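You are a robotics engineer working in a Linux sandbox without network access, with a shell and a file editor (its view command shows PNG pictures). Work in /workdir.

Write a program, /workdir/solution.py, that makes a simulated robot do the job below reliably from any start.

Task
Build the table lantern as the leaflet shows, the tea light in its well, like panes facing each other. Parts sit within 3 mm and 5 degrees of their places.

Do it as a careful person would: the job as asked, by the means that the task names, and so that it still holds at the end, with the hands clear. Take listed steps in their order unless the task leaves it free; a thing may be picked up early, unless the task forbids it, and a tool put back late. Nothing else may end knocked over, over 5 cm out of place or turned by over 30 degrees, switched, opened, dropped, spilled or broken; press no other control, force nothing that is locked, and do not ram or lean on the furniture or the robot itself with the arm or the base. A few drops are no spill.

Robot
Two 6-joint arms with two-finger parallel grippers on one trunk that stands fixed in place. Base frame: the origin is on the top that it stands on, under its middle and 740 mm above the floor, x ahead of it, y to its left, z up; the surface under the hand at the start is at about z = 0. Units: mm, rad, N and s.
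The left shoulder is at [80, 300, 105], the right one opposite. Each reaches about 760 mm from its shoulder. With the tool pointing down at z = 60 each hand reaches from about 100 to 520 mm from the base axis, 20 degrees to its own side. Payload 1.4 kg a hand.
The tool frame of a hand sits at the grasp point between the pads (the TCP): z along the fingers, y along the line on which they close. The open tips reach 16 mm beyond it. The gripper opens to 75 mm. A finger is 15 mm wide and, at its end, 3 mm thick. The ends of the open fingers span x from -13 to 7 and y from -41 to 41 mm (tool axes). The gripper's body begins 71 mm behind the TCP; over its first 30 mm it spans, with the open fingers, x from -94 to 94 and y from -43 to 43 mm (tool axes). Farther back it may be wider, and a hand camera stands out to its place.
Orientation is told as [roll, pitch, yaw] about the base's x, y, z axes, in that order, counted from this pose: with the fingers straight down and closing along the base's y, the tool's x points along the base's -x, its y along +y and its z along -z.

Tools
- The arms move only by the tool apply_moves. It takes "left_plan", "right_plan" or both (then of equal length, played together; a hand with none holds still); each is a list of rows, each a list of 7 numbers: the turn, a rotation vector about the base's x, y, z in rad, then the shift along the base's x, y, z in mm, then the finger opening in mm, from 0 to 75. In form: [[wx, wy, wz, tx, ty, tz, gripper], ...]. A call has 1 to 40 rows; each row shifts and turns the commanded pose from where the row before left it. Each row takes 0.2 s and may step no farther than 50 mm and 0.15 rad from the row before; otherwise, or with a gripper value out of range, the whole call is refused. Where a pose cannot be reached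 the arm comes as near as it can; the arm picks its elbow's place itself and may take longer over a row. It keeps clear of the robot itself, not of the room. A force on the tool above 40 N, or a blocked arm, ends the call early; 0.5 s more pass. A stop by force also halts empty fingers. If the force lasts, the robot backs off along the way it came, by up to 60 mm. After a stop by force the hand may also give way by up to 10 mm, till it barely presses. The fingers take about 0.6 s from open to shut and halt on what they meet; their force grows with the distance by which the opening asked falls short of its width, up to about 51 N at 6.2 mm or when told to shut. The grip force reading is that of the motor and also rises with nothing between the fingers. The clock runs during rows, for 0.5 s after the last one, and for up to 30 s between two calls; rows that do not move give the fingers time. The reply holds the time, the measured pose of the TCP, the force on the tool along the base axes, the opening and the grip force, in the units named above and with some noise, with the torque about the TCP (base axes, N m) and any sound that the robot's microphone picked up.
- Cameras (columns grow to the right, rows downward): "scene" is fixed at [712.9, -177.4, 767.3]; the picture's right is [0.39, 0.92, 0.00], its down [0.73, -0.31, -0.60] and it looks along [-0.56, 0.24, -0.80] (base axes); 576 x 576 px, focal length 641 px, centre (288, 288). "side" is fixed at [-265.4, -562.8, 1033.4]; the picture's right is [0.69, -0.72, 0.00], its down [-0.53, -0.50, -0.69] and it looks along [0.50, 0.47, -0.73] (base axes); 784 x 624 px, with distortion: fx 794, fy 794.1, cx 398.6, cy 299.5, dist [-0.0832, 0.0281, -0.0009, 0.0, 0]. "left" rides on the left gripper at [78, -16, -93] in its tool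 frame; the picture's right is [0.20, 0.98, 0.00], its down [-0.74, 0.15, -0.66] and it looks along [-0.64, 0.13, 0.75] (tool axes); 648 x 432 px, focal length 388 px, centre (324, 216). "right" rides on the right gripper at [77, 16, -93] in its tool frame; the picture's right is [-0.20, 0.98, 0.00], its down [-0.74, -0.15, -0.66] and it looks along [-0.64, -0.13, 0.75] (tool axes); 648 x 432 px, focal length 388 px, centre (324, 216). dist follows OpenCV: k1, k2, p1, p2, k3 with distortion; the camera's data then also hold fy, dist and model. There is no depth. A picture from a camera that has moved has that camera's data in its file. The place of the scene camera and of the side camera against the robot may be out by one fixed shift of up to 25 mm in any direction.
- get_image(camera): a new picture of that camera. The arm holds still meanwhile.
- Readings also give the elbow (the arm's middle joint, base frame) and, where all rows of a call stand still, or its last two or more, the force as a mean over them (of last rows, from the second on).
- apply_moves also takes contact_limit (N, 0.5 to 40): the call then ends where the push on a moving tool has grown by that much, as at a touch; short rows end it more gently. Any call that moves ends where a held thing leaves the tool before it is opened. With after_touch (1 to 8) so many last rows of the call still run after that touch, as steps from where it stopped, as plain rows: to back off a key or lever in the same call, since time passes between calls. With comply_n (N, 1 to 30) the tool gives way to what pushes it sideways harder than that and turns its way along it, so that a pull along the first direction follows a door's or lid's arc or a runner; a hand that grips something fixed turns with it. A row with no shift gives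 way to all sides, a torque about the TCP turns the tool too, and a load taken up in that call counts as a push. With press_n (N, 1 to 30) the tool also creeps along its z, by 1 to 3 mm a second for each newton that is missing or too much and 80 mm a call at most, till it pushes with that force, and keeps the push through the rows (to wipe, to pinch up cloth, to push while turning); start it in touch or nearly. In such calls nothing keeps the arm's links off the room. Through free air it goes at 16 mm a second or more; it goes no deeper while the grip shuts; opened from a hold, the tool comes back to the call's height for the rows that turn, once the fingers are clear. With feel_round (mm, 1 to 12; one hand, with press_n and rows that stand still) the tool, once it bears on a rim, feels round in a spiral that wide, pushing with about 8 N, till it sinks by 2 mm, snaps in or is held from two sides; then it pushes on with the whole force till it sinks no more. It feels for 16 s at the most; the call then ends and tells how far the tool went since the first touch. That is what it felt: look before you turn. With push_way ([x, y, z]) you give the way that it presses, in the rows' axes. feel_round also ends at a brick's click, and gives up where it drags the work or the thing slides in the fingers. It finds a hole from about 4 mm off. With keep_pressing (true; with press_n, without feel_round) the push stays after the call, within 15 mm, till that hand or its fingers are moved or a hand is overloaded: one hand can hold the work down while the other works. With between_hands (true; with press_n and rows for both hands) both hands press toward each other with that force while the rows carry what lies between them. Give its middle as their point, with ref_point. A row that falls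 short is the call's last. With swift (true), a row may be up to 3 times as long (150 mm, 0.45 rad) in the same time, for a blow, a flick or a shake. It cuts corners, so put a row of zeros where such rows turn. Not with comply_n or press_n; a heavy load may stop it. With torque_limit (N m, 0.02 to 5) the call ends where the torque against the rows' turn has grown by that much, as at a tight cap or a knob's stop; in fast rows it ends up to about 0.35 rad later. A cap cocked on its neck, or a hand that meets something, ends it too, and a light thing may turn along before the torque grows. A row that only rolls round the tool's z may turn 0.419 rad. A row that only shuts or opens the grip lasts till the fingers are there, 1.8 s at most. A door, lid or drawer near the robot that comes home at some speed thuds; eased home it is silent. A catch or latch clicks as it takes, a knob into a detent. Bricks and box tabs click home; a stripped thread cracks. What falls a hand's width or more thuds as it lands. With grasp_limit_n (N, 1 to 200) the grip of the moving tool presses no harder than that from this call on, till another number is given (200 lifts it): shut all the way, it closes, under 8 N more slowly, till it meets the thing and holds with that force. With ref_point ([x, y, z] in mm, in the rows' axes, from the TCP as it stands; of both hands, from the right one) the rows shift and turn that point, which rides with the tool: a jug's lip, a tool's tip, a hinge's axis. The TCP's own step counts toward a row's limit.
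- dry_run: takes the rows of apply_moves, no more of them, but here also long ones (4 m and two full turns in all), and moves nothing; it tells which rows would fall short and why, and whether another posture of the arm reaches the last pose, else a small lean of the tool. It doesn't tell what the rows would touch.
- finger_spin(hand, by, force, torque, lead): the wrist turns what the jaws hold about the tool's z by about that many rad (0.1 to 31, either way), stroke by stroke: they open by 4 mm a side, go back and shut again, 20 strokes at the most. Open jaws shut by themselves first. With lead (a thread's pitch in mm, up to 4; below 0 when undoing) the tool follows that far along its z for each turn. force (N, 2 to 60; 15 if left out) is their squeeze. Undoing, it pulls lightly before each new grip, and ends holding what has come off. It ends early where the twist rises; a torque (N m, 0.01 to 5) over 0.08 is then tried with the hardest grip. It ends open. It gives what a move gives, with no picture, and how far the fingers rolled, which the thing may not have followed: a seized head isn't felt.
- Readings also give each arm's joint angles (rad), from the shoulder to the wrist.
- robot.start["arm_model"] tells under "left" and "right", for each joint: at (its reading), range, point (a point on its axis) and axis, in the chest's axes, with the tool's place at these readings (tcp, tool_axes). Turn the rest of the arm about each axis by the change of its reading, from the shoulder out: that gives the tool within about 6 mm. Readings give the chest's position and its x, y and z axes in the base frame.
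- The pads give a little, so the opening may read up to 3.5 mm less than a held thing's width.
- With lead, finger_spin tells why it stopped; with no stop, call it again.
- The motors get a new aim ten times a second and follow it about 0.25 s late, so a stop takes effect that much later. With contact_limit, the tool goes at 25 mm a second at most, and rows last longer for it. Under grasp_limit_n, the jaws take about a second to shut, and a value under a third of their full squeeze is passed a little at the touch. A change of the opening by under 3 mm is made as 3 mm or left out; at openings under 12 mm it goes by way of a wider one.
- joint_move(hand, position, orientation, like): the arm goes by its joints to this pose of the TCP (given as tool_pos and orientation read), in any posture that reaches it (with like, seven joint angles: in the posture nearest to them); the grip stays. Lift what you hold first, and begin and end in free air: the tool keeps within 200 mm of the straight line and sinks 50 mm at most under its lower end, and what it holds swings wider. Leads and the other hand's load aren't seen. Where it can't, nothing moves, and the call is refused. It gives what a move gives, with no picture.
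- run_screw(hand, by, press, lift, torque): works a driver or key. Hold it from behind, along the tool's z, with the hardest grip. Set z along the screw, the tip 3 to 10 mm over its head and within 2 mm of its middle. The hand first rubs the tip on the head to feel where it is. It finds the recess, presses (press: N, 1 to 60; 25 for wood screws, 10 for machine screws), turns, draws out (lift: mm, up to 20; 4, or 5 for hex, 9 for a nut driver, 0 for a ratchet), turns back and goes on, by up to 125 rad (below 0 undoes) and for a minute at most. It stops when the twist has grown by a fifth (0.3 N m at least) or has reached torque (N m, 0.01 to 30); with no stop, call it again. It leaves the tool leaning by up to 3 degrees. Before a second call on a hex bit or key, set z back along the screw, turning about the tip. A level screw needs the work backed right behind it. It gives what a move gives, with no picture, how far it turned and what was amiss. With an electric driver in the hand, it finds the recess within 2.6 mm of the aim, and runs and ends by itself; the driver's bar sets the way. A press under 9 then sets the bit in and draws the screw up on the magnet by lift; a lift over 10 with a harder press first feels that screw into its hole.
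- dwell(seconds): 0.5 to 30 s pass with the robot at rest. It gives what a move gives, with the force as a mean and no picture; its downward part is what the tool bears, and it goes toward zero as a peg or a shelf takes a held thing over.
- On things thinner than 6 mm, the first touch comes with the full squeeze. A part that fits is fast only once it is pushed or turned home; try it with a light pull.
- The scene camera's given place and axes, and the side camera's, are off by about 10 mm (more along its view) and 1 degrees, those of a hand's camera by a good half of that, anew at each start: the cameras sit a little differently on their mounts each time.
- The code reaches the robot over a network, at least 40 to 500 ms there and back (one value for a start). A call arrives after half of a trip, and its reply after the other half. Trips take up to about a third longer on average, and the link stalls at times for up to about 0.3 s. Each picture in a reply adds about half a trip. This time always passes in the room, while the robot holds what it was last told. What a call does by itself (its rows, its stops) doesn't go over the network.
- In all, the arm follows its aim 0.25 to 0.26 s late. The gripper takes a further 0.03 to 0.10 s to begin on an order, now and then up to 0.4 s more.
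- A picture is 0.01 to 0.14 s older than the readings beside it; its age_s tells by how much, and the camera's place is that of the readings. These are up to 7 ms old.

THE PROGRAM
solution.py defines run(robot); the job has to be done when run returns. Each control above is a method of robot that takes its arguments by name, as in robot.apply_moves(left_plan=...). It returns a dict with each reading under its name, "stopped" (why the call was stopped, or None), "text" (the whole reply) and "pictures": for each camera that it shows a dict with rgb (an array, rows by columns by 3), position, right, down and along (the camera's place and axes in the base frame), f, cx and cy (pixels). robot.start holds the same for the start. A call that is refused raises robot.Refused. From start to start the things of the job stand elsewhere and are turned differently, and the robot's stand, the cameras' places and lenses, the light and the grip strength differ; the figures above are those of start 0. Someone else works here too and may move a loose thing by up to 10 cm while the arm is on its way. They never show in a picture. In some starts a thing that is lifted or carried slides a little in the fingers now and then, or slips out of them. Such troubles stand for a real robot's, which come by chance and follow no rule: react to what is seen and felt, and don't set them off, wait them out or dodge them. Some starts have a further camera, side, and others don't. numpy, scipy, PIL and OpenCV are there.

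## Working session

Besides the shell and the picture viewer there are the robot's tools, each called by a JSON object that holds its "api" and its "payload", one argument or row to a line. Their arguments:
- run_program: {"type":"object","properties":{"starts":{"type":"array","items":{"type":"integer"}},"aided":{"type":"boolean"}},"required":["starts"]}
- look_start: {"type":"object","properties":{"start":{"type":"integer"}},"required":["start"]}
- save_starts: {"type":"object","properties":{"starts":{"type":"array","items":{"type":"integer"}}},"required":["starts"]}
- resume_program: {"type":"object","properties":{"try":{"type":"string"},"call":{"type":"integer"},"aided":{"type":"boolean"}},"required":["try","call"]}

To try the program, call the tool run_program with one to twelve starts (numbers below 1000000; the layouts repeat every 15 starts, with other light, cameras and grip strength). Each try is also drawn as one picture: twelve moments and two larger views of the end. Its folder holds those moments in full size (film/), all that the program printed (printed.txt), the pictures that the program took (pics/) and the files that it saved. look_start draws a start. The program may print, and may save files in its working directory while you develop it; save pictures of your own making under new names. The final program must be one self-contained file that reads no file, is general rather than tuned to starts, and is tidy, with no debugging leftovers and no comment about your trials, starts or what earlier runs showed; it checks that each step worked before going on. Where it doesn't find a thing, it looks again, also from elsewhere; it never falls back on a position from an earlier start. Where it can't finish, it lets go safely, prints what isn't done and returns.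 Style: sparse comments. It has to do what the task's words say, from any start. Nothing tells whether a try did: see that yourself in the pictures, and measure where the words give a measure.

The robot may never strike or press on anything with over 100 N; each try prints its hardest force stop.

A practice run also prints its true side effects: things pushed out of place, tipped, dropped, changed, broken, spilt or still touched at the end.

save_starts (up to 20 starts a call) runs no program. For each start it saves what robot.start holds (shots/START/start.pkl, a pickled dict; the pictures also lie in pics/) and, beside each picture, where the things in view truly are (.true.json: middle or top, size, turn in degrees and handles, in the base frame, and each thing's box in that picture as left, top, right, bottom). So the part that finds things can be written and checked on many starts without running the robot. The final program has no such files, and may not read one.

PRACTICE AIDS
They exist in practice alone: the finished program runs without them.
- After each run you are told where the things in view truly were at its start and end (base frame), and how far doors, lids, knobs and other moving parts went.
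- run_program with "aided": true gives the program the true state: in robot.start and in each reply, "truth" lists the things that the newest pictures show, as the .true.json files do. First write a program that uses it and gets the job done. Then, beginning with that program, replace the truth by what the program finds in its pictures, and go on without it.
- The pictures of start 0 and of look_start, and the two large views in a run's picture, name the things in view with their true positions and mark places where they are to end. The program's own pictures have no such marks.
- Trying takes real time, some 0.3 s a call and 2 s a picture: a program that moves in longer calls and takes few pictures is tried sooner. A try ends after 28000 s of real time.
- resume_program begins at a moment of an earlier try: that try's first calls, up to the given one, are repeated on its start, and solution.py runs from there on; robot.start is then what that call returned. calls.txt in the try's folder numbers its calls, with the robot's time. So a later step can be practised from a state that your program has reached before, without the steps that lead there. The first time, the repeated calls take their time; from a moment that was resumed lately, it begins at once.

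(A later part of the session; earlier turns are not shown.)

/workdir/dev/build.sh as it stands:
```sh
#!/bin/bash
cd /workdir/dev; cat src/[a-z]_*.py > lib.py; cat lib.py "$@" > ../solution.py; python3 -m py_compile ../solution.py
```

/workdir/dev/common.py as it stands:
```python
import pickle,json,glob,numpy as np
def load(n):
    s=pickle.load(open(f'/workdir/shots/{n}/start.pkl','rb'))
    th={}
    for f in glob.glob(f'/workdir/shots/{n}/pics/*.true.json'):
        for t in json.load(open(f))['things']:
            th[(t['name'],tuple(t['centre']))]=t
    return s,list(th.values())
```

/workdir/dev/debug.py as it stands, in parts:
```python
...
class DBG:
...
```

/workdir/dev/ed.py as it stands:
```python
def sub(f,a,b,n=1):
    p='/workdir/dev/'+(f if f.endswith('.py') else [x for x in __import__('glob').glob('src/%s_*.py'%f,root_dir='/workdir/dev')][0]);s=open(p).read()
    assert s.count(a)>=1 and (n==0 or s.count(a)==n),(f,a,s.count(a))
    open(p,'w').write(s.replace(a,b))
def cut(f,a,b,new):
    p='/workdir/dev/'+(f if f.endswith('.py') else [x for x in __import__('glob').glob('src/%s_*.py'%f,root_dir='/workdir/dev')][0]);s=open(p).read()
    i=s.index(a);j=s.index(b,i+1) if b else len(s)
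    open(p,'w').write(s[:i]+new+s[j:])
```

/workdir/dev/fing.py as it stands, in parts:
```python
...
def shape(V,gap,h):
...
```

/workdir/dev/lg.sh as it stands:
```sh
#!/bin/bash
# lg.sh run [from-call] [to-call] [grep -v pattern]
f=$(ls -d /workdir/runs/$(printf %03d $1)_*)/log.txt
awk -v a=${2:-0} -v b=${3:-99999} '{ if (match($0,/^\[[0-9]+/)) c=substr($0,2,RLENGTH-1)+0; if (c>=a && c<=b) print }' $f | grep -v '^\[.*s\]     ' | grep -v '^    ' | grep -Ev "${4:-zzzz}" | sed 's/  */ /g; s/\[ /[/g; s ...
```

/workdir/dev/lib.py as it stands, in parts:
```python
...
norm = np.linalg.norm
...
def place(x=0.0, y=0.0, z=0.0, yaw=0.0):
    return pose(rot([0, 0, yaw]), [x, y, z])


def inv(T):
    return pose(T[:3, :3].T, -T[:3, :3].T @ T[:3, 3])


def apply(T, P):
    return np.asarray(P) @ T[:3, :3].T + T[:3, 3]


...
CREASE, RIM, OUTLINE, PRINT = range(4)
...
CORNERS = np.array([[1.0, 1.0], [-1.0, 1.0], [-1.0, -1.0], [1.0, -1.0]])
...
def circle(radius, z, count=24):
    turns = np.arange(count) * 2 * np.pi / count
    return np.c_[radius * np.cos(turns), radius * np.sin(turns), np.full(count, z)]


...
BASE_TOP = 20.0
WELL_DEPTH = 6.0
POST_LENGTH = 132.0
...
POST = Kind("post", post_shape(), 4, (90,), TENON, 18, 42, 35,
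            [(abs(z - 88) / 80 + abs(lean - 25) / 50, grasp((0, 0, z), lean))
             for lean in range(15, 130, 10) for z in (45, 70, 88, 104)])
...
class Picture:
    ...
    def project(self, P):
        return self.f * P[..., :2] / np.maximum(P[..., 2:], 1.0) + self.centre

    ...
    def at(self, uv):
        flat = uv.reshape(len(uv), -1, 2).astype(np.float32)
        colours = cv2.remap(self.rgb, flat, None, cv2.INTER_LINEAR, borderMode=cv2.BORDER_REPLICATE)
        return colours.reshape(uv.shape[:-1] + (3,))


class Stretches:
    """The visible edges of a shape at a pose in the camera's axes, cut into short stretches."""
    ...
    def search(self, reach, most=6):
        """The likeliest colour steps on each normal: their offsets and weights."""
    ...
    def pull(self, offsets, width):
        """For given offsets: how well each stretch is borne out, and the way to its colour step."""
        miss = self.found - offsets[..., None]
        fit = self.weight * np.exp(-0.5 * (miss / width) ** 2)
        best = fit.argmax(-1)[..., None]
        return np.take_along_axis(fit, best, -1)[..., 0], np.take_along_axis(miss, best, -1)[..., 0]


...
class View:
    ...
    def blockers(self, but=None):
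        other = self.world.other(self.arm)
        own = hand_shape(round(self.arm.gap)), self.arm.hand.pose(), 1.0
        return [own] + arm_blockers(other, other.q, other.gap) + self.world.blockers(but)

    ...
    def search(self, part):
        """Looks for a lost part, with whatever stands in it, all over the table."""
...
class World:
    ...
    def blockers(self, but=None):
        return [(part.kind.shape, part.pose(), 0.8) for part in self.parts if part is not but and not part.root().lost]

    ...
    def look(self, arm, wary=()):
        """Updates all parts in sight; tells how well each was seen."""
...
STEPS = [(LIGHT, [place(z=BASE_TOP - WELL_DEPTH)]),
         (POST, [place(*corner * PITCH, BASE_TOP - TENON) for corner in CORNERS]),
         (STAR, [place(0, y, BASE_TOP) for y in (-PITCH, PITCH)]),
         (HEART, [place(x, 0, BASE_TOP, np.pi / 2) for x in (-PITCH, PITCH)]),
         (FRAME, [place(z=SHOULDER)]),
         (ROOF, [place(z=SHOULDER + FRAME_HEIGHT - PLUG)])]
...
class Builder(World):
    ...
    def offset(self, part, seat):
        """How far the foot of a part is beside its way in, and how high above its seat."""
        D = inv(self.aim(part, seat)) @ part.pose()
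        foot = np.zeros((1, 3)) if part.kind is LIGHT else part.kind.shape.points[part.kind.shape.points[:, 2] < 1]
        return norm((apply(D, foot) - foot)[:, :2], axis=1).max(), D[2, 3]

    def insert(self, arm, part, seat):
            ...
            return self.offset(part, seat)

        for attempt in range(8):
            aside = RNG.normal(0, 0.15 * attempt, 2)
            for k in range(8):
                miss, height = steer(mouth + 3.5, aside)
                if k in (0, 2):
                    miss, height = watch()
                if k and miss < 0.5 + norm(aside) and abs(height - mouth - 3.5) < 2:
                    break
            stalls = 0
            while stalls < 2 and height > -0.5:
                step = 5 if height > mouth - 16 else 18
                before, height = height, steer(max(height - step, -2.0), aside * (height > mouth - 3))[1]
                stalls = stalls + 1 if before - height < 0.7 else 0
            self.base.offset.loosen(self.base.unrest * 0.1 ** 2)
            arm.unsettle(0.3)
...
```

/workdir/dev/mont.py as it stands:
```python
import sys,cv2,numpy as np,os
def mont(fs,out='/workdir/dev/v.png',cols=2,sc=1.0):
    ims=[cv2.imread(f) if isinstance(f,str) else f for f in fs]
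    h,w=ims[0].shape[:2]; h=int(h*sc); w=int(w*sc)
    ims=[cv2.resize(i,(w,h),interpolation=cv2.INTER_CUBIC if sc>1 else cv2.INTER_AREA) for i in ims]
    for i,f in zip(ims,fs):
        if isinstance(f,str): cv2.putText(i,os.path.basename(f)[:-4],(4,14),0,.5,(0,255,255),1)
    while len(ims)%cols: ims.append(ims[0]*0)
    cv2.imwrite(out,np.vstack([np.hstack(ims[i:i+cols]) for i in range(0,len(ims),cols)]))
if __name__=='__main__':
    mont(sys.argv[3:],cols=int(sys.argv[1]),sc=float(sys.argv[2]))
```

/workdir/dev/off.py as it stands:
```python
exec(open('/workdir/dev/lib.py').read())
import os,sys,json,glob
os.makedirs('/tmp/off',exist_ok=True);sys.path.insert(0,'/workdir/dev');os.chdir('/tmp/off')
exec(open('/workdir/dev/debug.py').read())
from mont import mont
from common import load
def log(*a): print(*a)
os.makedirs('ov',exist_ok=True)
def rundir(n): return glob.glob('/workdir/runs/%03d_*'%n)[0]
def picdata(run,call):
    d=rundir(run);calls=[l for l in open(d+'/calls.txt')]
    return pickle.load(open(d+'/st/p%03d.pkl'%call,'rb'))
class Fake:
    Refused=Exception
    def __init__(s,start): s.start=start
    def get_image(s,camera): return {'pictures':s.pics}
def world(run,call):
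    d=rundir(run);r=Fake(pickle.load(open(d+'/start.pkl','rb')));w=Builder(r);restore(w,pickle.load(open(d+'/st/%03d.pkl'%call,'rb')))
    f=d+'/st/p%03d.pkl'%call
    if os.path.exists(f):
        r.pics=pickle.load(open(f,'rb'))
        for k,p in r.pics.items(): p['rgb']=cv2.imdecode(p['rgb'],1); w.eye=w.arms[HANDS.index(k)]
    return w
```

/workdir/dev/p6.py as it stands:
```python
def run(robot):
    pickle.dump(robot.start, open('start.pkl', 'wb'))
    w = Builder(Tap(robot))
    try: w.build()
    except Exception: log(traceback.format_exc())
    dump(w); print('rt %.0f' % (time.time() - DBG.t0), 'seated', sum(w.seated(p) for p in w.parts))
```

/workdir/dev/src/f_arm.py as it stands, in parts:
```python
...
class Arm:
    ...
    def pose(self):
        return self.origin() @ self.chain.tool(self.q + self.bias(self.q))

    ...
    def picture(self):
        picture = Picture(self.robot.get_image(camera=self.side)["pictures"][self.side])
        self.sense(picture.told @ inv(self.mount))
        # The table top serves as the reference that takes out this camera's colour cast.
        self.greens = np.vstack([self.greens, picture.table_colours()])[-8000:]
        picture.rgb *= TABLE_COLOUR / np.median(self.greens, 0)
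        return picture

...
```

```bash
cd /workdir/dev; W=170 ./lg.sh 11 28 72; ls ../runs/011_start3/ov | tr '\n' ' '
```

```text
[28 66s] travel right [348 -417 240] q [-0.4 0.08 1.04 1.64 -0.04 -0.02] rt 2.4 dt 4.6
[29 68s] fingers left 62 -> 62.1 0.0 moved [0.1 -0.3 -0 ]
[30 73s] travel left [247 47 119] q [-1.27 0.12 1.65 1.18 0.07 0.4 ] rt 2.8 dt 5.1
[31 73s] look left roof 0.87/31; base 0.93/101; pane h 0.91/19; tea li 0.87/16; heart 0.62/16; heart 0.78/17; star p 0.65/20; !star p 0.46/15 
[32 76s] travel left [163 23 71] q [-1.27 0.12 1.64 1.17 0.07 0.39] rt 1.4 dt 2.7
[33 76s] look left top fr 0.99/8; roof 0.78/41; base 0.96/37; pane h 0.93/12; tea li 0.80/28; star p 0.66/19 
[34 78s] glide left z 41.2 err [-1.1 -1.1 0.9] [-0 0.3 -0.5] lead [-4 2 11 -10 -7 -7] F [0.4, 0.8, 2.1] gap 62.1
[35 78s] look left top fr 0.98/12; roof 0.80/42; base 0.95/31; pane h 0.95/9; tea li 0.86/29; !star p 0.50/8 
[36 80s] glide left z 23.3 err [0.7 -0.5 -1.3] [0.1 -0.2 0.3] lead [-0 0 10 -5 -3 -5] F [2.3, -2.7, 1.7] gap 62.1
[37 80s] glide left z 23.7 err [0.4 0.1 -0.9] [0.2 -0.1 0.1] lead [-1 -10 3 2 2 3] F [2.8, -4.9, 0.6] gap 62.1
[38 83s] fingers left 0.0 -> 35.8 18.0 moved [-0.4 0.7 0.5]
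[39 85s] glide left z 55.2 err [-0.1 0 -1 ] [0.4 0.1 -0.1] lead [0 -17 1 -1 1 3] F [-0.1, 0.4, -2.3] gap 35.8
[40 85s] look left top fr 0.99/6; roof 0.72/34; base 0.96/33; pane h 0.95/14; tea li 0.82/19; heart 0.89/7; star p 0.58/15 
[40 85s] hold: pad [0 0.1 14 ] up in tool [-8.5 -0.1]
[41 90s] travel left [250 16 67] q [-0.77 0.42 1.28 1.36 -0.14 -1.32] rt 4.4 dt 4.6
[42 90s] look right 
[43 90s] look left top fr 0.88/18; post h 0.89/21; pane h 0.94/15; base 0.93/77; tea li 0.70/19; post 0.82/52; post 0.75/36; heart 0.80/8; star p 0.56/20 
[44 93s] travel left [322 25 66] q [-0.77 0.42 1.28 1.36 -0.14 -1.32] rt 2.5 dt 2.9
[45 93s] look right 
[46 93s] look left post h 0.86/23; base 0.92/87; tea li 0.71/19; post 0.77/34 
[47 103s] travel right [184 55 121] q [1.35 0.19 1.43 1.34 0.53 1.59] rt 9.6 dt 9.8
[48 103s] look right post h 0.90/15; pane h 0.92/26; base 0.93/76; tea li 0.76/10; post 0.83/22; post 0.78/14; star p 0.76/12; !post 0.50/71; !post 0.50/31 
[49 103s] look left post h 0.85/23; base 0.93/88; tea li 0.70/19; post 0.77/34 
[50 105s] glide left z 47.6 err [1.9 -0.1 0.7] [-0.3 -0.3 0 ] lead [-1 9 2 3 1 -8] F [0.0, -0.8, 1.5] gap 35.8
[51 105s] look right post h 0.91/15; pane h 0.92/26; base 0.95/68; tea li 0.91/10; post 0.83/22; post 0.78/14; !post 0.51/71; !post 0.48/31 
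[52 105s] look left base 0.93/94; post h 0.86/23; tea li 0.71/19; post 0.79/23 
[52 105s] hold: pad [0 0 14.1] up in tool [-8.1 -0.1]
[53 107s] glide left z 45.7 err [-0.1 2 -1.4] [0.4 0.1 0.1] lead [-1 9 -7 2 6 -8] F [-2.0, 1.7, -0.3] gap 35.8
[54 108s] glide left z 48.0 err [0.9 -0.5 0.9] [-0.2 -0.1 0.1] lead [-8 -6 -3 -3 2 -2] F [2.4, -2.6, -0.6] gap 35.8
[55 108s] look right post h 0.91/15; pane h 0.92/26; base 0.95/68; tea li 0.90/10; post 0.83/22; post 0.78/14; !post 0.51/71; !post 0.50/31 
[56 108s] look left base 0.94/95; post h 0.84/23; tea li 0.71/19; post 0.78/23 
[56 108s] hold: pad [0 -0 14] up in tool [-8.1 -0.2]
[57 109s] glide left z 47.3 err [0.6 -0.5 0.2] [-0.1 0.1 0.1] lead [-6 -5 7 1 -4 -4] F [2.0, -0.9, -0.3] gap 35.8
[58 110s] glide left z 47.3 err [0.5 -0.5 0.2] [-0.1 0.1 0.1] lead [-7 -8 10 -3 -6 -2] F [1.3, -1.1, 0.1] gap 35.8
[59 111s] glide left z 46.4 err [-0.6 -0.1 -0.7] [0.3 -0.1 -0.3] lead [-4 -9 9 -3 -1 -3] F [0.9, -2.0, -0.5] gap 35.8
[60 112s] glide left z 46.4 err [-1.2 -0.8 -0.6] [0 0.1 -0.2] lead [1 -10 1 -1 -2 -3] F [0.8, -0.4, -0.3] gap 35.8
[61 112s] glide left z 47.2 err [0.7 0.6 0.1] [-0 0.1 0.1] lead [-0 -10 -2 -2 -2 -3] F [4.4, -3.2, -0.7] gap 35.8
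[62 114s] glide left z 43.5 err [0.9 0.8 1.3] [-0.1 -0 0.2] lead [-2 8 4 -4 -4 -3] F [0.6, 0.1, 1.8] gap 35.8
[63 114s] glide left z 42.9 err [0.9 0.8 4.4] [-0.2 -0.1 0.2] lead [-6 15 14 -18 -6 -2] F [2.3, -2.4, 5.4] gap 35.8
[64 116s] glide left z 38.8 err [-0.9 0 0.9] [-0 -0.1 -0.2] lead [-4 20 6 -8 -4 -2] F [-1.4, 2.9, 2.0] gap 35.8
[65 116s] glide left z 38.4 err [-0.8 -0.2 2.9] [-0 -0.1 -0.2] lead [2 26 9 -16 3 -5] F [-1.2, 2.2, 3.3] gap 35.8
[66 117s] glide left z 38.1 err [-0.3 0.7 2.6] [-0.1 0.1 0 ] lead [-1 28 12 -17 -1 -6] F [-1.9, 3.0, 3.6] gap 35.8
[67 117s] look right post h 0.92/15; pane h 0.93/26; base 0.93/60; post 0.83/22; post 0.78/14; !post 0.52/71; !post 0.50/31 
[68 117s] look left base 0.91/93; post h 0.85/21; post 0.77/15 
[68 117s] hold: pad [0 -0 14] up in tool [-8.1 -0.2]
[69 119s] glide left z 43.6 err [-0.9 1.5 -3.5] [0.1 0.3 0.3] lead [-3 4 -17 13 -6 -3] F [-1.5, 2.1, -1.3] gap 35.8
[70 119s] look right post h 0.92/15; pane h 0.92/26; base 0.92/62; post 0.84/22; post 0.78/14; !post 0.50/71; !post 0.47/31 
[71 119s] look left base 0.92/87; post h 0.85/21; post 0.76/17 
[71 119s] hold: pad [0 -0 14] up in tool [-8.1 -0.1]
[72 121s] glide left z 48.6 err [-0.4 -0.2 1.5] [0.1 0.3 0.2] lead [-2 -8 -1 -2 -6 6] F [-0.6, 1.2, -2.0] gap 35.8
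008.jpg 010.jpg 012.jpg 015.jpg 017.jpg 020.jpg 024.jpg 027.jpg 031.jpg 033.jpg 035.jpg 040.jpg 042.jpg 043.jpg 045.jpg 046.jpg 048.jpg 049.jpg 051.jpg 052.jpg 055.jpg 056.jpg 067.jpg 068.jpg 070.jpg 071.jpg 074.jpg 075.jpg 082.jpg 083.jpg 085.jpg 086.jpg 089.jpg 090.jpg 098.jpg 099.jpg 101.jpg 102.jpg 105.jpg 106.jpg 113.jpg 114.jpg 116.jpg 117.jpg 124.jpg 125.jpg 127.jpg 128.jpg 131.jpg 132.jpg 139.jpg 140.jpg 142.jpg 143.jpg 149.jpg 150.jpg 152.jpg 153.jpg 159.jpg 160.jpg 
```

```bash
cd /workdir/dev; d=../runs/011_start3/ov; python3 mont.py 2 0.6 $d/055.jpg $d/056.jpg $d/067.jpg $d/068.jpg; ./lg.sh 11 72 170 | grep glide | awk '{printf "%s ", $6}'
```

```text
48.6 47.9 47.5 47.3 42.6 39.3 38.8 38.4 41.9 45.1 45.6 47.6 46.8 47.2 42.9 39.0 38.4 38.3 46.8 46.7 46.4 42.0 39.7 39.1 38.3 38.1 38.2 43.8 48.8 44.9 40.0 38.8 38.7 38.4 44.5 45.0 49.0 48.5 46.7 41.2 38.7 38.9 38.6 43.8 47.2 44.0 39.3 39.0 38.9 46.0 46.5 43.9 39.0 39.0 38.9 60.9 
```

View /workdir/dev/v.png

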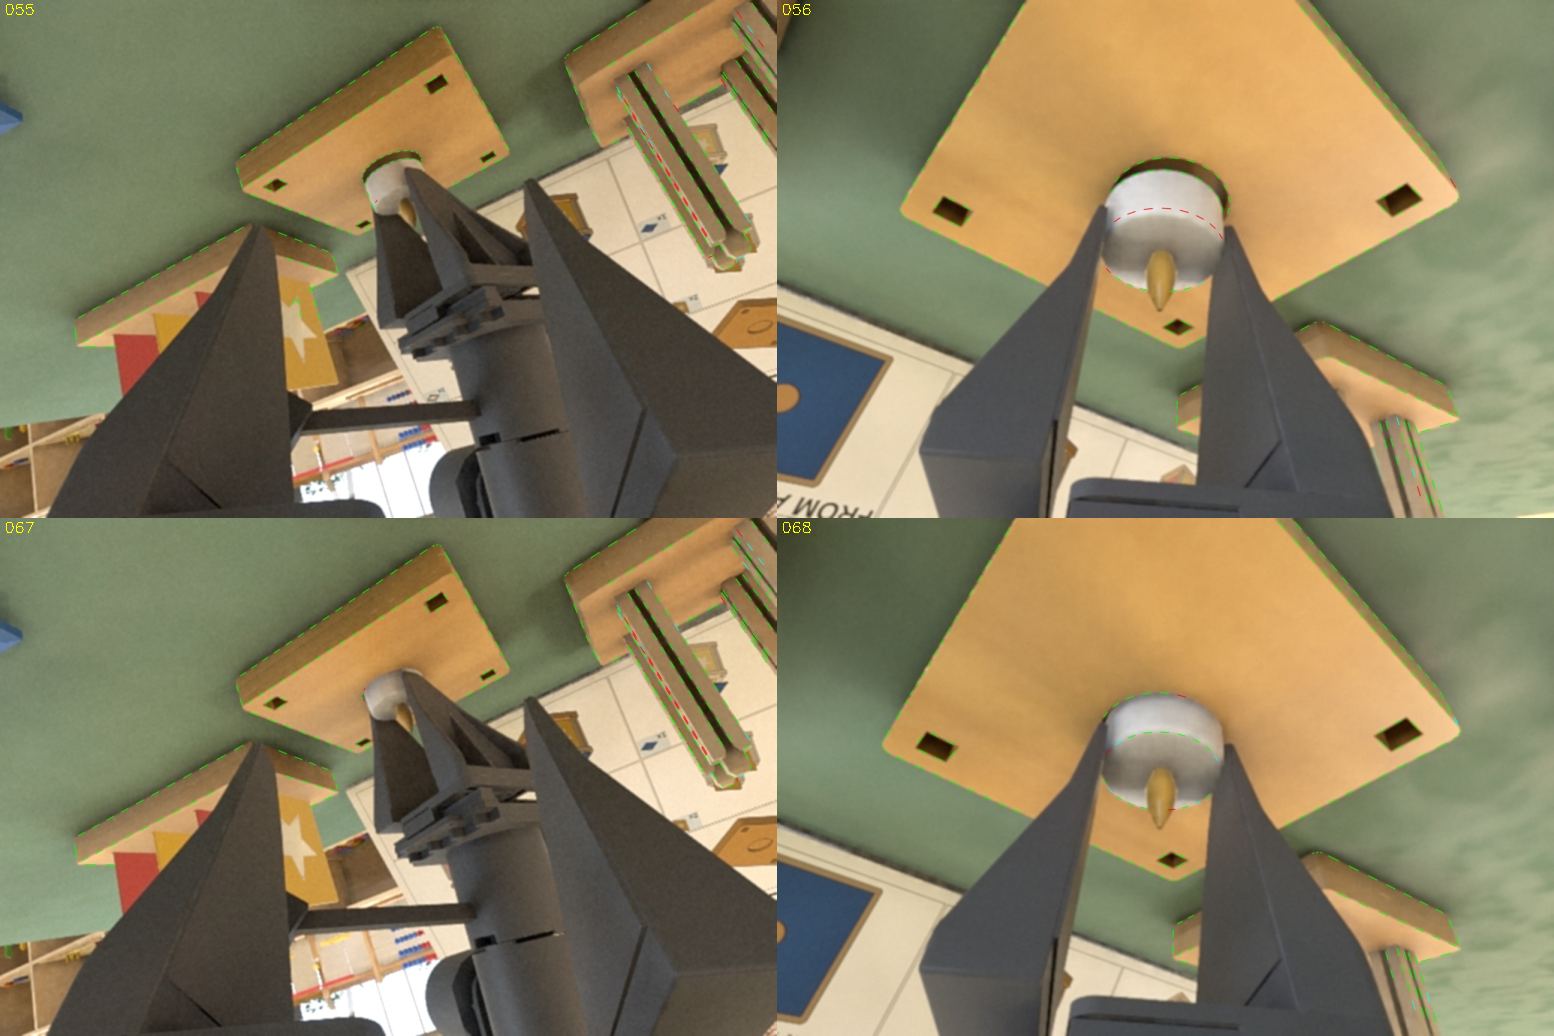

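```bash
cd /workdir/dev; cat >> off.py <<'E'
def zoom(w,v,part,centre,half,lines=(),size=420):
    T=inv(v.arm.camera.pose())@part.pose();pic=v.picture;C=apply(T,centre);c=pic.project(C);k=size/2/(half*pic.f/C[2])
    M=np.array([[k,0,size/2-k*c[0]],[0,k,size/2-k*c[1]]])
    im=cv2.warpAffine(np.clip(255*(pic.rgb[...,::-1]/255)**.8,0,255).astype('uint8'),M,(size,size),flags=cv2.INTER_CUBIC)
    for L,col in zip(lines,[(0,255,0),(255,0,0),(0,0,255),(255,255,0),(255,0,255)]):
        for u in pic.project(apply(T,L))*k+M[:,2]: cv2.circle(im,tuple((u*16).astype(int).tolist()),14,col,-1,cv2.LINE_AA,4)
    return im
E
cat > t1.py <<'E'
exec(open('off.py').read())
ims=[]
for c in (31,43,46,68):
    w=world(11,c);w.look(w.eye);v=DBG.view
    ims.append(zoom(w,v,w.base,[0,0,18],30,[circle(19.8,z) for z in (20,16,14)]))
    if c==68: print(w.offset(w.light,STEPS[0][1][0]))
mont(ims,cols=4)
E
python3 t1.py
```

```text
look left roof 0.87/31; base 0.93/101; pane h 0.91/19; tea li 0.87/16; heart  0.62/16; heart  0.78/17; star p 0.65/20; !star p 0.46/15 
look left top fr 0.88/18; base 0.93/77; post h 0.88/21; pane h 0.94/15; tea li 0.70/19; post 0.82/52; post 0.75/36; heart  0.80/8; star p 0.57/20 
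look left base 0.92/87; post h 0.85/23; tea li 0.71/19; post 0.77/34 
look left base 0.91/93; post h 0.85/21; post 0.77/15 
(np.float64(1.011943349239298), np.float64(2.1191632322832294))
```

View /workdir/dev/v.png

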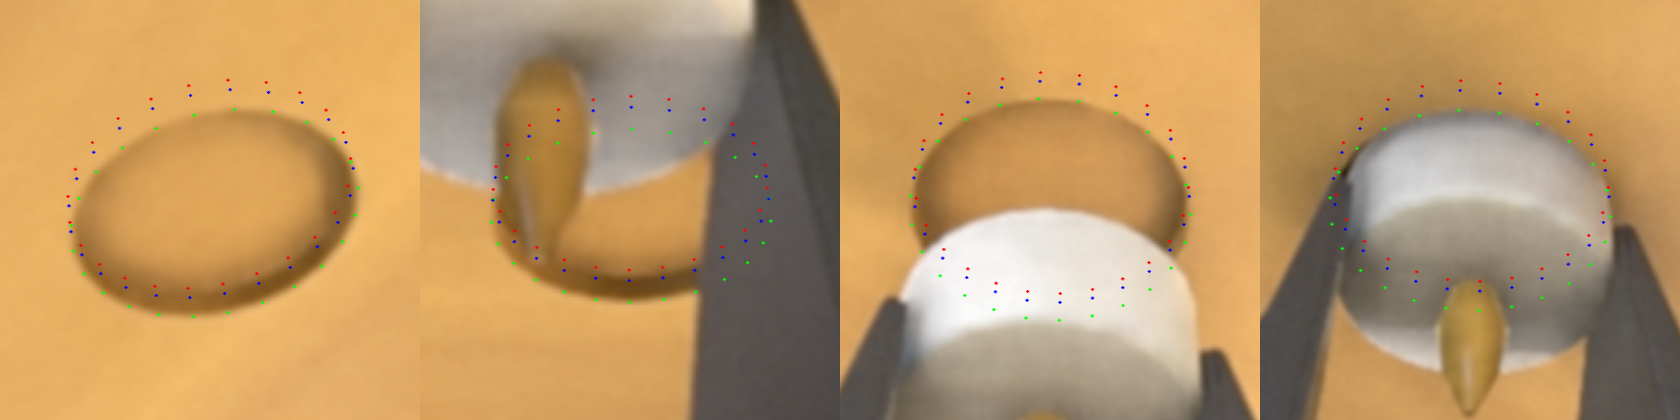

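```bash
cd /workdir/dev; python3 - <<'E'
from ed import *
sub('c',"WELL_DEPTH = 6.0","WELL_DEPTH = 4.0")
sub('j',"miss < 0.5 + norm","miss < 0.9 + norm")
E
./build.sh debug.py p6.py
```

```text
(no output)
```

{"api": "run_program", "payload": {
  "starts": [3],
  "aided": true
}}

```text
start 3: the program ran to its end; ended at 334 s after 251 calls; force stops 0; side effects: lantern post is still touched; picture: runs/012_start3/film.png
truly, at the start (base frame, mm): lantern base middle [329.0, 26.0, 10.0], turned -87.0 degrees; grooved post middle [356.0, 239.0, 77.0], turned -82.0 degrees; grooved post middle [365.0, 175.0, 77.0], turned -82.0 degrees; grooved post middle [428.0, 184.0, 77.0], turned -82.0 degrees; grooved post middle [419.0, 248.0, 77.0], turned -82.0 degrees; star pane middle [391.0, -113.0, 64.0], turned -1.0 degrees; heart pane middle [390.0, -158.0, 64.0], turned -1.0 degrees; star pane middle [389.0, -203.0, 64.0], turned -1.0 degrees; heart pane middle [388.0, -248.0, 64.0], turned -1.0 degrees; battery tea light middle [161.0, 7.0, 19.0], turned -81.0 degrees; top frame middle [158.0, 144.0, 8.0], turned -99.0 degrees; lantern roof middle [103.0, -115.0, 28.0], turned -98.0 degrees; pane holder middle [390.0, -180.0, 12.0], turned -91.0 degrees; post holder middle [392.0, 212.0, 11.0], turned -82.0 degrees; leaflet middle [610.0, 102.0, 133.0], turned -92.0 degrees
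truly, at the end (base frame, mm): lantern base middle [329.0, 26.0, 10.0], turned -87.0 degrees; grooved post middle [384.0, -24.0, 75.0], turned -177.0 degrees; grooved post middle [276.0, -29.0, 107.0], turned -92.0 degrees; grooved post middle [428.0, 184.0, 77.0], turned -82.0 degrees; grooved post middle [419.0, 248.0, 77.0], turned -82.0 degrees; star pane middle [391.0, -113.0, 64.0], turned -1.0 degrees; heart pane middle [390.0, -158.0, 64.0], turned -1.0 degrees; star pane middle [389.0, -203.0, 64.0], turned -1.0 degrees; heart pane middle [388.0, -248.0, 64.0], turned -1.0 degrees; battery tea light middle [329.0, 27.0, 34.0], turned 29.0 degrees; top frame middle [158.0, 144.0, 8.0], turned -99.0 degrees; lantern roof middle [103.0, -115.0, 28.0], turned -98.0 degrees; pane holder middle [390.0, -180.0, 12.0], turned -91.0 degrees; post holder middle [392.0, 212.0, 11.0], turned -82.0 degrees; leaflet middle [610.0, 102.0, 133.0], turned -92.0 degrees
rt 302 seated 2
```

```bash
cd /workdir/dev; ./lg.sh 12 | grep -E 'CHOOSE|INSERT|DELIV|chi|FAIL'; W=150 ./lg.sh 12 80 100 'look|travel' | sed 's/ F .*//'; echo; W=150 ./lg.sh 12 112 160 'travel' | sed 's/ F .*//'
```

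```text
[10 19s] FAILED in view the left camera can't get a view
[17 40s] FAILED in view the right camera can't get a view
[33 87s] FAILED in view the left camera can't get a view
[34 88s] FAILED in view the right camera can't get a view
[40 105s] CHOOSE tea light right pad [0 0 13] lean 10 seat [0 0 16] rt 0.1
[74 151s] INSERTED [1.2 -0.2]
[79 156s] DELIVERED tea light [0.8 0.5] [0.47 -0.26 1.04 0.91 0.16 0.13]
[79 156s] CHOOSE post left pad [0 0 88] lean 25 seat [52 -52 9] rt 0.1
[120 211s] INSERTED [0.1 -0.2]
[125 216s] DELIVERED post [0.6 0.4] [-0.39 -0.15 -0.04 0.29 -0.02 -0.42]
[125 216s] CHOOSE post left pad [0 0 88] lean 25 seat [-52 -52 9] rt 0.1
[251 334s] FAILED in insert the post doesn't go in
[251 334s] FAILED in deliver the post doesn't go in
[81 163s] fingers left 42 -> 41.9 0.0 moved [-0 -0.6 0.2]
[86 171s] glide left z 120.6 err [-0.2 0.7 -1.1] [0.2 -0.2 -0.1] lead [2 9 2 -4 6 6]
[88 173s] glide left z 106.8 err [1.5 0 -0.3] [0.1 0 0 ] lead [2 2 7 -4 6 3]
[89 174s] glide left z 106.3 err [0.5 -0.3 -0.8] [-0.2 0.3 -0.1] lead [-1 -13 11 1 1 0]
[90 176s] fingers left 0.0 -> 17.4 36.0 moved [-0.8 -0.1 -0.6]
[91 178s] glide left z 134.0 err [-1.4 0.3 -3.8] [0.2 0.6 0 ] lead [2 3 -13 5 2 2]
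[92 178s] hold: pad [-0.7 -0.5 86.5] up in tool [-24.5 -0.2]
[99 189s] fingers right 75.0 -> 75.0 0.0 moved [0.1 0 -0.1]

[112 206s] glide left z 119.5 err [1.6 -1.3 1.1] [-0.1 -0.5 0 ] lead [-2 -9 -2 1 7 1]
[113 206s] glide left z 119.0 err [-0.8 -1.1 0.6] [0 -0.1 -0.2] lead [-0 -9 5 0 4 1]
[114 207s] glide left z 118.1 err [-1.1 -0.4 -0.3] [0.1 0.1 -0.1] lead [5 -5 6 -5 5 2]
[115 208s] glide left z 113.9 err [-0.6 0.7 0.9] [0.2 0.2 0 ] lead [5 -9 14 -16 2 3]
[116 209s] glide left z 109.4 err [0.9 0.1 0.5] [0.1 0.1 0.1] lead [4 -14 20 -17 3 3]
[117 210s] glide left z 103.6 err [0.1 0.1 -0.8] [-0.1 -0.1 0.1] lead [-1 -11 2 -2 1 4]
[118 211s] glide left z 102.9 err [-0.1 0 1 ] [-0 -0 -0] lead [-1 7 4 -5 -1 1]
[119 211s] look right post h 0.92/17; pane h 0.97/16; base 0.88/63; post 0.66/54; tea li 0.88/12; post 0.74/39; star p 0.67/13 
[120 211s] look left base 0.97/26; pane h 0.93/29; post 0.62/90; star p 0.67/21 
[120 211s] hold: pad [-0.2 0.1 86.6] up in tool [-24.4 -0.3]
[120 211s] INSERTED [0.1 -0.2]
[121 213s] glide left z 103.8 err [0.3 -0.4 0.2] [-0.1 -0.1 0 ] lead [-1 4 3 -1 0 1]
[122 214s] fingers left 42 -> 42.2 0.1 moved [-0.5 -0.2 -0.5]
[123 216s] glide left z 141.7 err [-0 -0.5 -5.3] [0.5 0.4 0.3] lead [3 -14 -10 9 8 9]
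[124 216s] look left base 0.97/18; pane h 0.93/28; star p 0.58/6; heart 0.84/7; star p 0.68/36; !post 0.53/96 
[125 216s] look right base 0.88/63; post h 0.92/17; pane h 0.97/16; tea li 0.88/12; post 0.73/39; star p 0.67/13; post 0.63/84 
[125 216s] DELIVERED post [0.6 0.4] [-0.39 -0.15 -0.04 0.29 -0.02 -0.42]
[125 216s] CHOOSE post left pad [0 0 88] lean 25 seat [-52 -52 9] rt 0.1
[128 229s] look left base 0.94/13; post h 0.83/20; post 0.77/67; !post 0.41/16; !post 0.43/55 
[130 232s] look left post h 0.87/29; !post 0.45/88 
[131 234s] glide left z 124.0 err [2.1 0.3 2.4] [0.1 -0.3 0.3] lead [-0 1 15 -12 -4 4]
[132 234s] look left post h 0.86/33; !post 0.37/11; !post 0.46/110 
[133 236s] glide left z 107.1 err [0.7 -0.2 -0.1] [0.2 -0.5 0.3] lead [5 7 6 -3 9 10]
[134 238s] fingers left 0.0 -> 17.4 30.0 moved [-0.1 0.2 -3 ]
[135 240s] glide left z 133.8 err [0.2 0.2 -2.3] [-0 0.4 0.1] lead [-2 0 -4 4 -2 2]
[136 240s] look left post h 0.84/29; post 0.58/86 
[136 240s] hold: pad [-1.4 -0.5 85.4] up in tool [-25.3 -0.2]
[138 243s] look right 
[139 243s] look left post h 0.84/31; pane h 0.90/6; base 0.94/16; post 0.72/85; post 0.83/63; star p 0.82/13; !post 0.54/14 
[141 246s] look right 
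[142 246s] look left post h 0.80/23; pane h 0.92/28; base 0.84/49; post 0.65/85; tea li 0.86/12; star p 0.62/27; heart 0.72/48; star p 0.64/29; !post 
[144 254s] look right top fr 0.79/60; post h 0.78/19; pane h 0.95/7; base 0.79/43; tea li 0.70/8; post 0.73/55; post 0.67/10; !roof 0.47/10; !post 0.5
[145 254s] look left post h 0.81/23; pane h 0.93/28; base 0.85/48; post 0.67/85; tea li 0.86/12; post 0.57/13; star p 0.59/20; heart 0.72/48; star p 0
[146 257s] glide left z 113.8 err [-0.2 -1.7 -3.4] [0.1 0.5 0.4] lead [-3 -19 15 -11 -12 9]
[147 257s] look right top fr 0.79/60; post h 0.78/19; pane h 0.94/8; base 0.80/40; tea li 0.71/8; post 0.73/55; post 0.70/10; !roof 0.45/10; !post 0.5
[148 257s] look left base 0.90/65; post h 0.78/22; pane h 0.93/32; post 0.65/84; tea li 0.85/12; post 0.57/13; star p 0.66/22; heart 0.79/52; star p 0
[148 257s] hold: pad [-2.4 -0.7 85.7] up in tool [-25.9 0 ]
[149 259s] glide left z 116.8 err [0.6 -0.9 -0.5] [0.1 -0 0.1] lead [-1 -23 17 -11 -8 11]
[150 260s] glide left z 118.5 err [0.5 -0.6 1.2] [-0.3 -0.2 0 ] lead [-0 -18 9 -6 4 11]
[151 260s] look right top fr 0.80/60; post h 0.79/19; pane h 0.94/8; base 0.76/44; tea li 0.72/8; post 0.73/55; post 0.71/10; !roof 0.42/10; !post 0.5
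[152 260s] look left base 0.90/61; post h 0.79/22; pane h 0.92/32; post 0.66/85; tea li 0.83/12; post 0.56/13; star p 0.66/23; heart 0.80/51; star p 0
[152 260s] hold: pad [-2.5 -0.8 85.8] up in tool [-26 0]
[153 262s] glide left z 113.1 err [-0.6 -1 -0.8] [0 0 -0.2] lead [0 3 10 -5 -1 1]
[154 262s] glide left z 109.5 err [-0.3 0 1.4] [0.2 -0.2 -0 ] lead [4 -7 17 -13 7 -2]
[155 264s] glide left z 109.2 err [0.5 0.5 4.7] [0.2 -0.2 0 ] lead [4 -3 28 -30 9 -2]
[156 265s] glide left z 108.8 err [0.2 0.6 4.6] [-0 -0.2 0 ] lead [2 3 23 -25 13 -3]
[157 265s] look right top fr 0.81/60; post h 0.78/19; pane h 0.94/8; base 0.77/41; tea li 0.70/8; post 0.74/55; post 0.73/10; !roof 0.42/10 
[158 265s] look left base 0.87/69; post h 0.79/22; pane h 0.93/32; post 0.65/83; tea li 0.87/11; post 0.59/13; star p 0.69/17; heart 0.80/52; star p 0
[158 265s] hold: pad [-2.5 -0.8 85.8] up in tool [-26 0]
[159 266s] glide left z 114.6 err [0.1 1.4 -2.7] [0.5 0.3 0.2] lead [-1 -1 -4 -2 9 2]
[160 266s] look right top fr 0.81/60; post h 0.78/19; pane h 0.94/7; base 0.78/43; tea li 0.74/8; post 0.74/55; post 0.72/10; !roof 0.40/10 
```

```bash
cd /workdir/dev; d=../runs/012_start3/ov; python3 mont.py 2 0.7 $d/132.jpg $d/125.jpg $d/157.jpg $d/158.jpg; ./lg.sh 12 160 260 | grep glide | awk '{printf "%s ", $6}'
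```

```text
116.0 112.6 112.4 112.2 112.0 115.4 116.9 117.2 116.8 116.6 119.9 118.4 113.4 112.0 109.2 108.8 108.4 110.6 114.0 119.6 117.9 114.2 114.8 116.3 112.6 112.1 111.9 113.0 115.9 116.1 111.9 109.2 108.9 108.6 110.2 111.1 118.4 117.0 112.4 112.0 111.6 112.0 113.9 118.7 112.2 112.1 111.8 114.9 116.8 111.9 109.6 109.4 109.4 133.2 
```

View /workdir/dev/v.png

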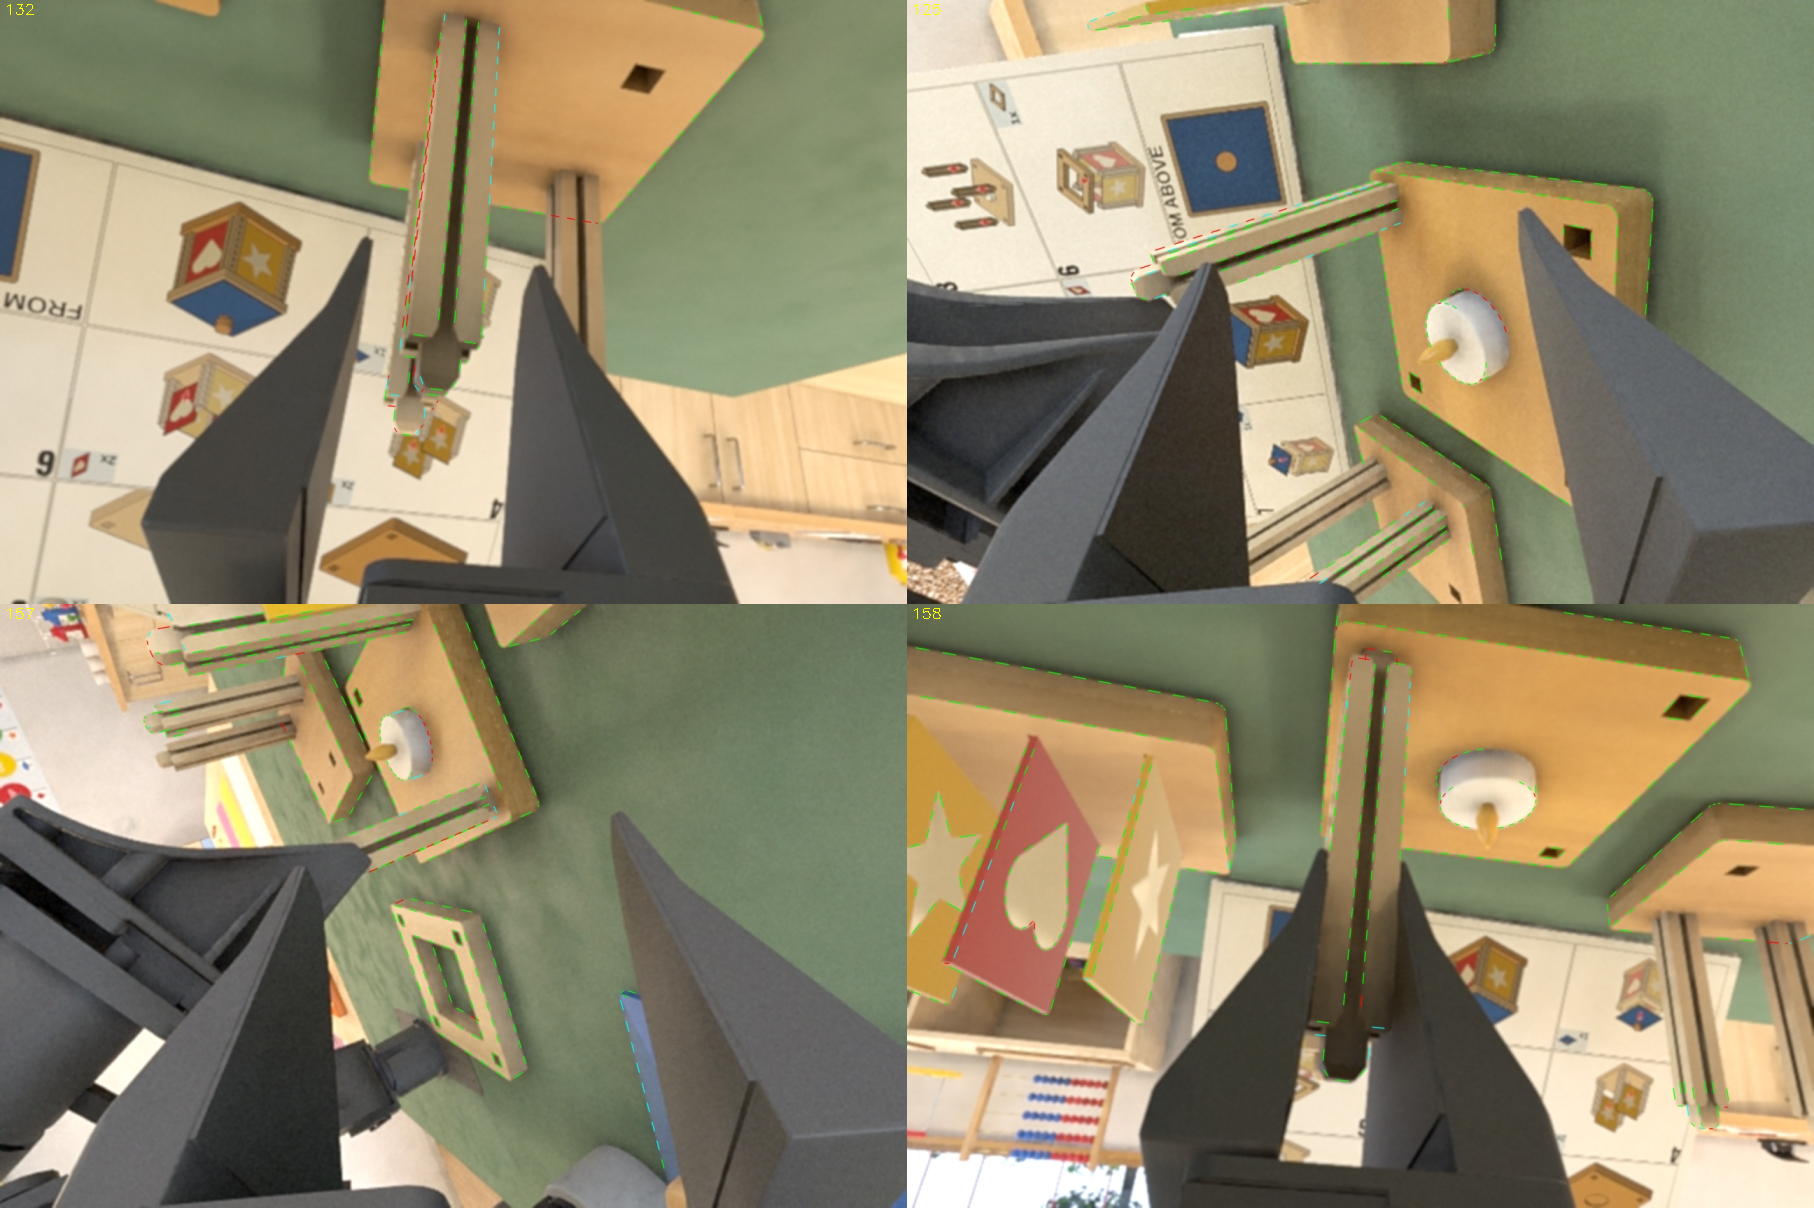

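```bash
cd /workdir/dev; cat > t1.py <<'E'
exec(open('off.py').read())
def log(*a):0
ims=[]
def L(z0,z1): return np.array([(x,y,z) for x in (-9,9) for y in (-9,9) for z in np.linspace(z0,z1,3)])
for c,z in ((125,122),(125,14),(132,122),(144,8),(142,8),(87,122),(124,122),(100,8)):
    try: w=world(12,c)
    except: w=world(12,c+1)
    w.look(w.eye);v=DBG.view
    p=max((p for p in v.ms if p.kind is POST),key=lambda p:v.ms[p].size+100*(p.parent is w.arms[0].hand))
    ims.append(zoom(w,v,p,[0,0,z],18,[L(111,121) if z>50 else L(11,21)],size=330))
mont(ims,cols=4)
E
python3 t1.py
```

```text
(no output)
```

View /workdir/dev/v.png

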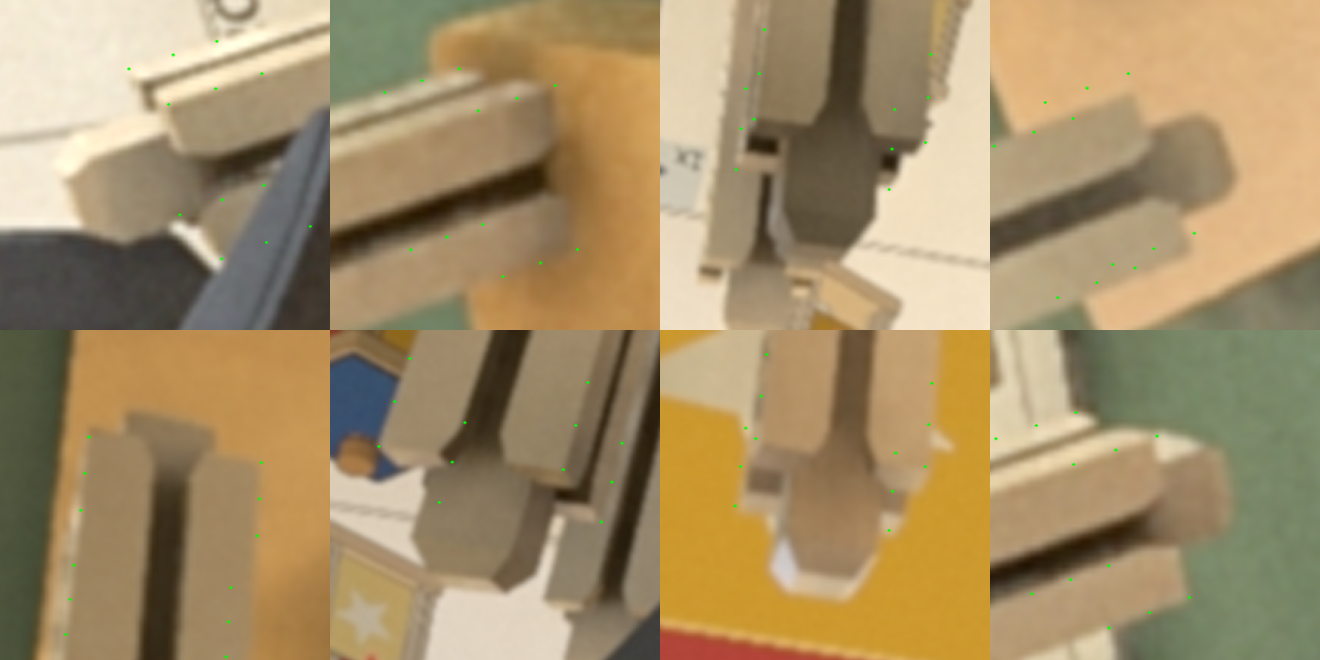

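```bash
cd /workdir/dev; cat > t1.py <<'E'
exec(open('off.py').read())
import collections
def log(*a):0
S=collections.defaultdict(list);C=[]
for run in (11,12):
  for f in sorted(glob.glob(rundir(run)+'/ov/*.jpg'))[:(16 if run==11 else 60)]:
    c=int(f[-7:-4]);w=world(run,c);r=w.look(w.eye);v=DBG.view;h=w.parts[3]
    if r[h]<15: continue
    for p,k in zip(w.parts[6:10],CORNERS):
        if p.parent is not h: continue
        p.offset.value=place(*k*32,11);back=inv(v.arm.camera.pose());T=back@p.pose()
        if norm(apply(T,[0,0,66]))>260: continue
        e=Stretches(v.picture,POST.shape,T,[(s,back@U,g) for s,U,g in v.blockers(p)])
        if len(e.P)<6: continue
        e.search(np.full(len(e.P),4.));fit,miss=e.pull(np.zeros(len(e.P)),3.);mm=miss*apply(T,e.P)[:,2]/388
        E=POST.shape.edges[e.index];eye=inv(T)[:3,3];d=eye-e.P;d/=norm(d,axis=1)[:,None];sec=(E[:,9:12]*d).sum(1)>0;fi=(E[:,6:9]*d).sum(1)
        for i in range(len(e.P)):
            if abs(E[i,2]-E[i,5])>50:
                S[(int(E[i,12]),tuple(sorted(abs(E[i,:2]).round().tolist())),int(e.kind[i]),bool(sec[i]) if E[i,12]==RIM else 0,bool(fi[i]>.4) if E[i,12]==RIM else 0)].append((mm[i],fit[i]))
        k=e.kind==OUTLINE
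        if k.any(): C+=list(v.picture.at((e.uv-2.5*e.out)[k][:,None])[:,0])
for k in sorted(S):
    a=np.array(S[k]);g=a[:,1]>.1;print(k,len(a),'fit %.2f'%a[:,1].mean(),np.percentile(a[g,0],[10,50,90]) if g.any() else '')
C=np.array(C)+5;print(np.percentile(np.c_[np.log(C[:,0]/C[:,1]),np.log(C[:,1]/C[:,2]),C[:,1]],[5,25,50,75,95],axis=0))
E
python3 t1.py
```

```text
(0, (5.0, 5.0), 0, 0, 0) 2 fit 0.84 [0.04 0.27 0.5 ]
(0, (5.0, 5.0), 2, 0, 0) 21 fit 0.63 [-1.03 -0.02  0.36]
(0, (9.0, 9.0), 0, 0, 0) 22 fit 0.54 [-0.21 -0.03  0.12]
(0, (9.0, 9.0), 2, 0, 0) 231 fit 0.50 [-0.67  0.07  0.48]
(1, (2.0, 9.0), 1, False, False) 126 fit 0.63 [-0.21  0.19  0.85]
(1, (2.0, 9.0), 1, False, True) 112 fit 0.96 [0.06 0.16 0.3 ]
(1, (2.0, 9.0), 1, True, False) 126 fit 0.48 [-0.61  0.29  1.24]
(1, (2.0, 9.0), 1, True, True) 110 fit 0.96 [0.04 0.21 0.4 ]
[[  0.13   0.25  90.51]
 [  0.16   0.3  115.93]
 [  0.18   0.33 130.13]
 [  0.21   0.36 146.79]
 [  0.24   0.39 178.54]]
```

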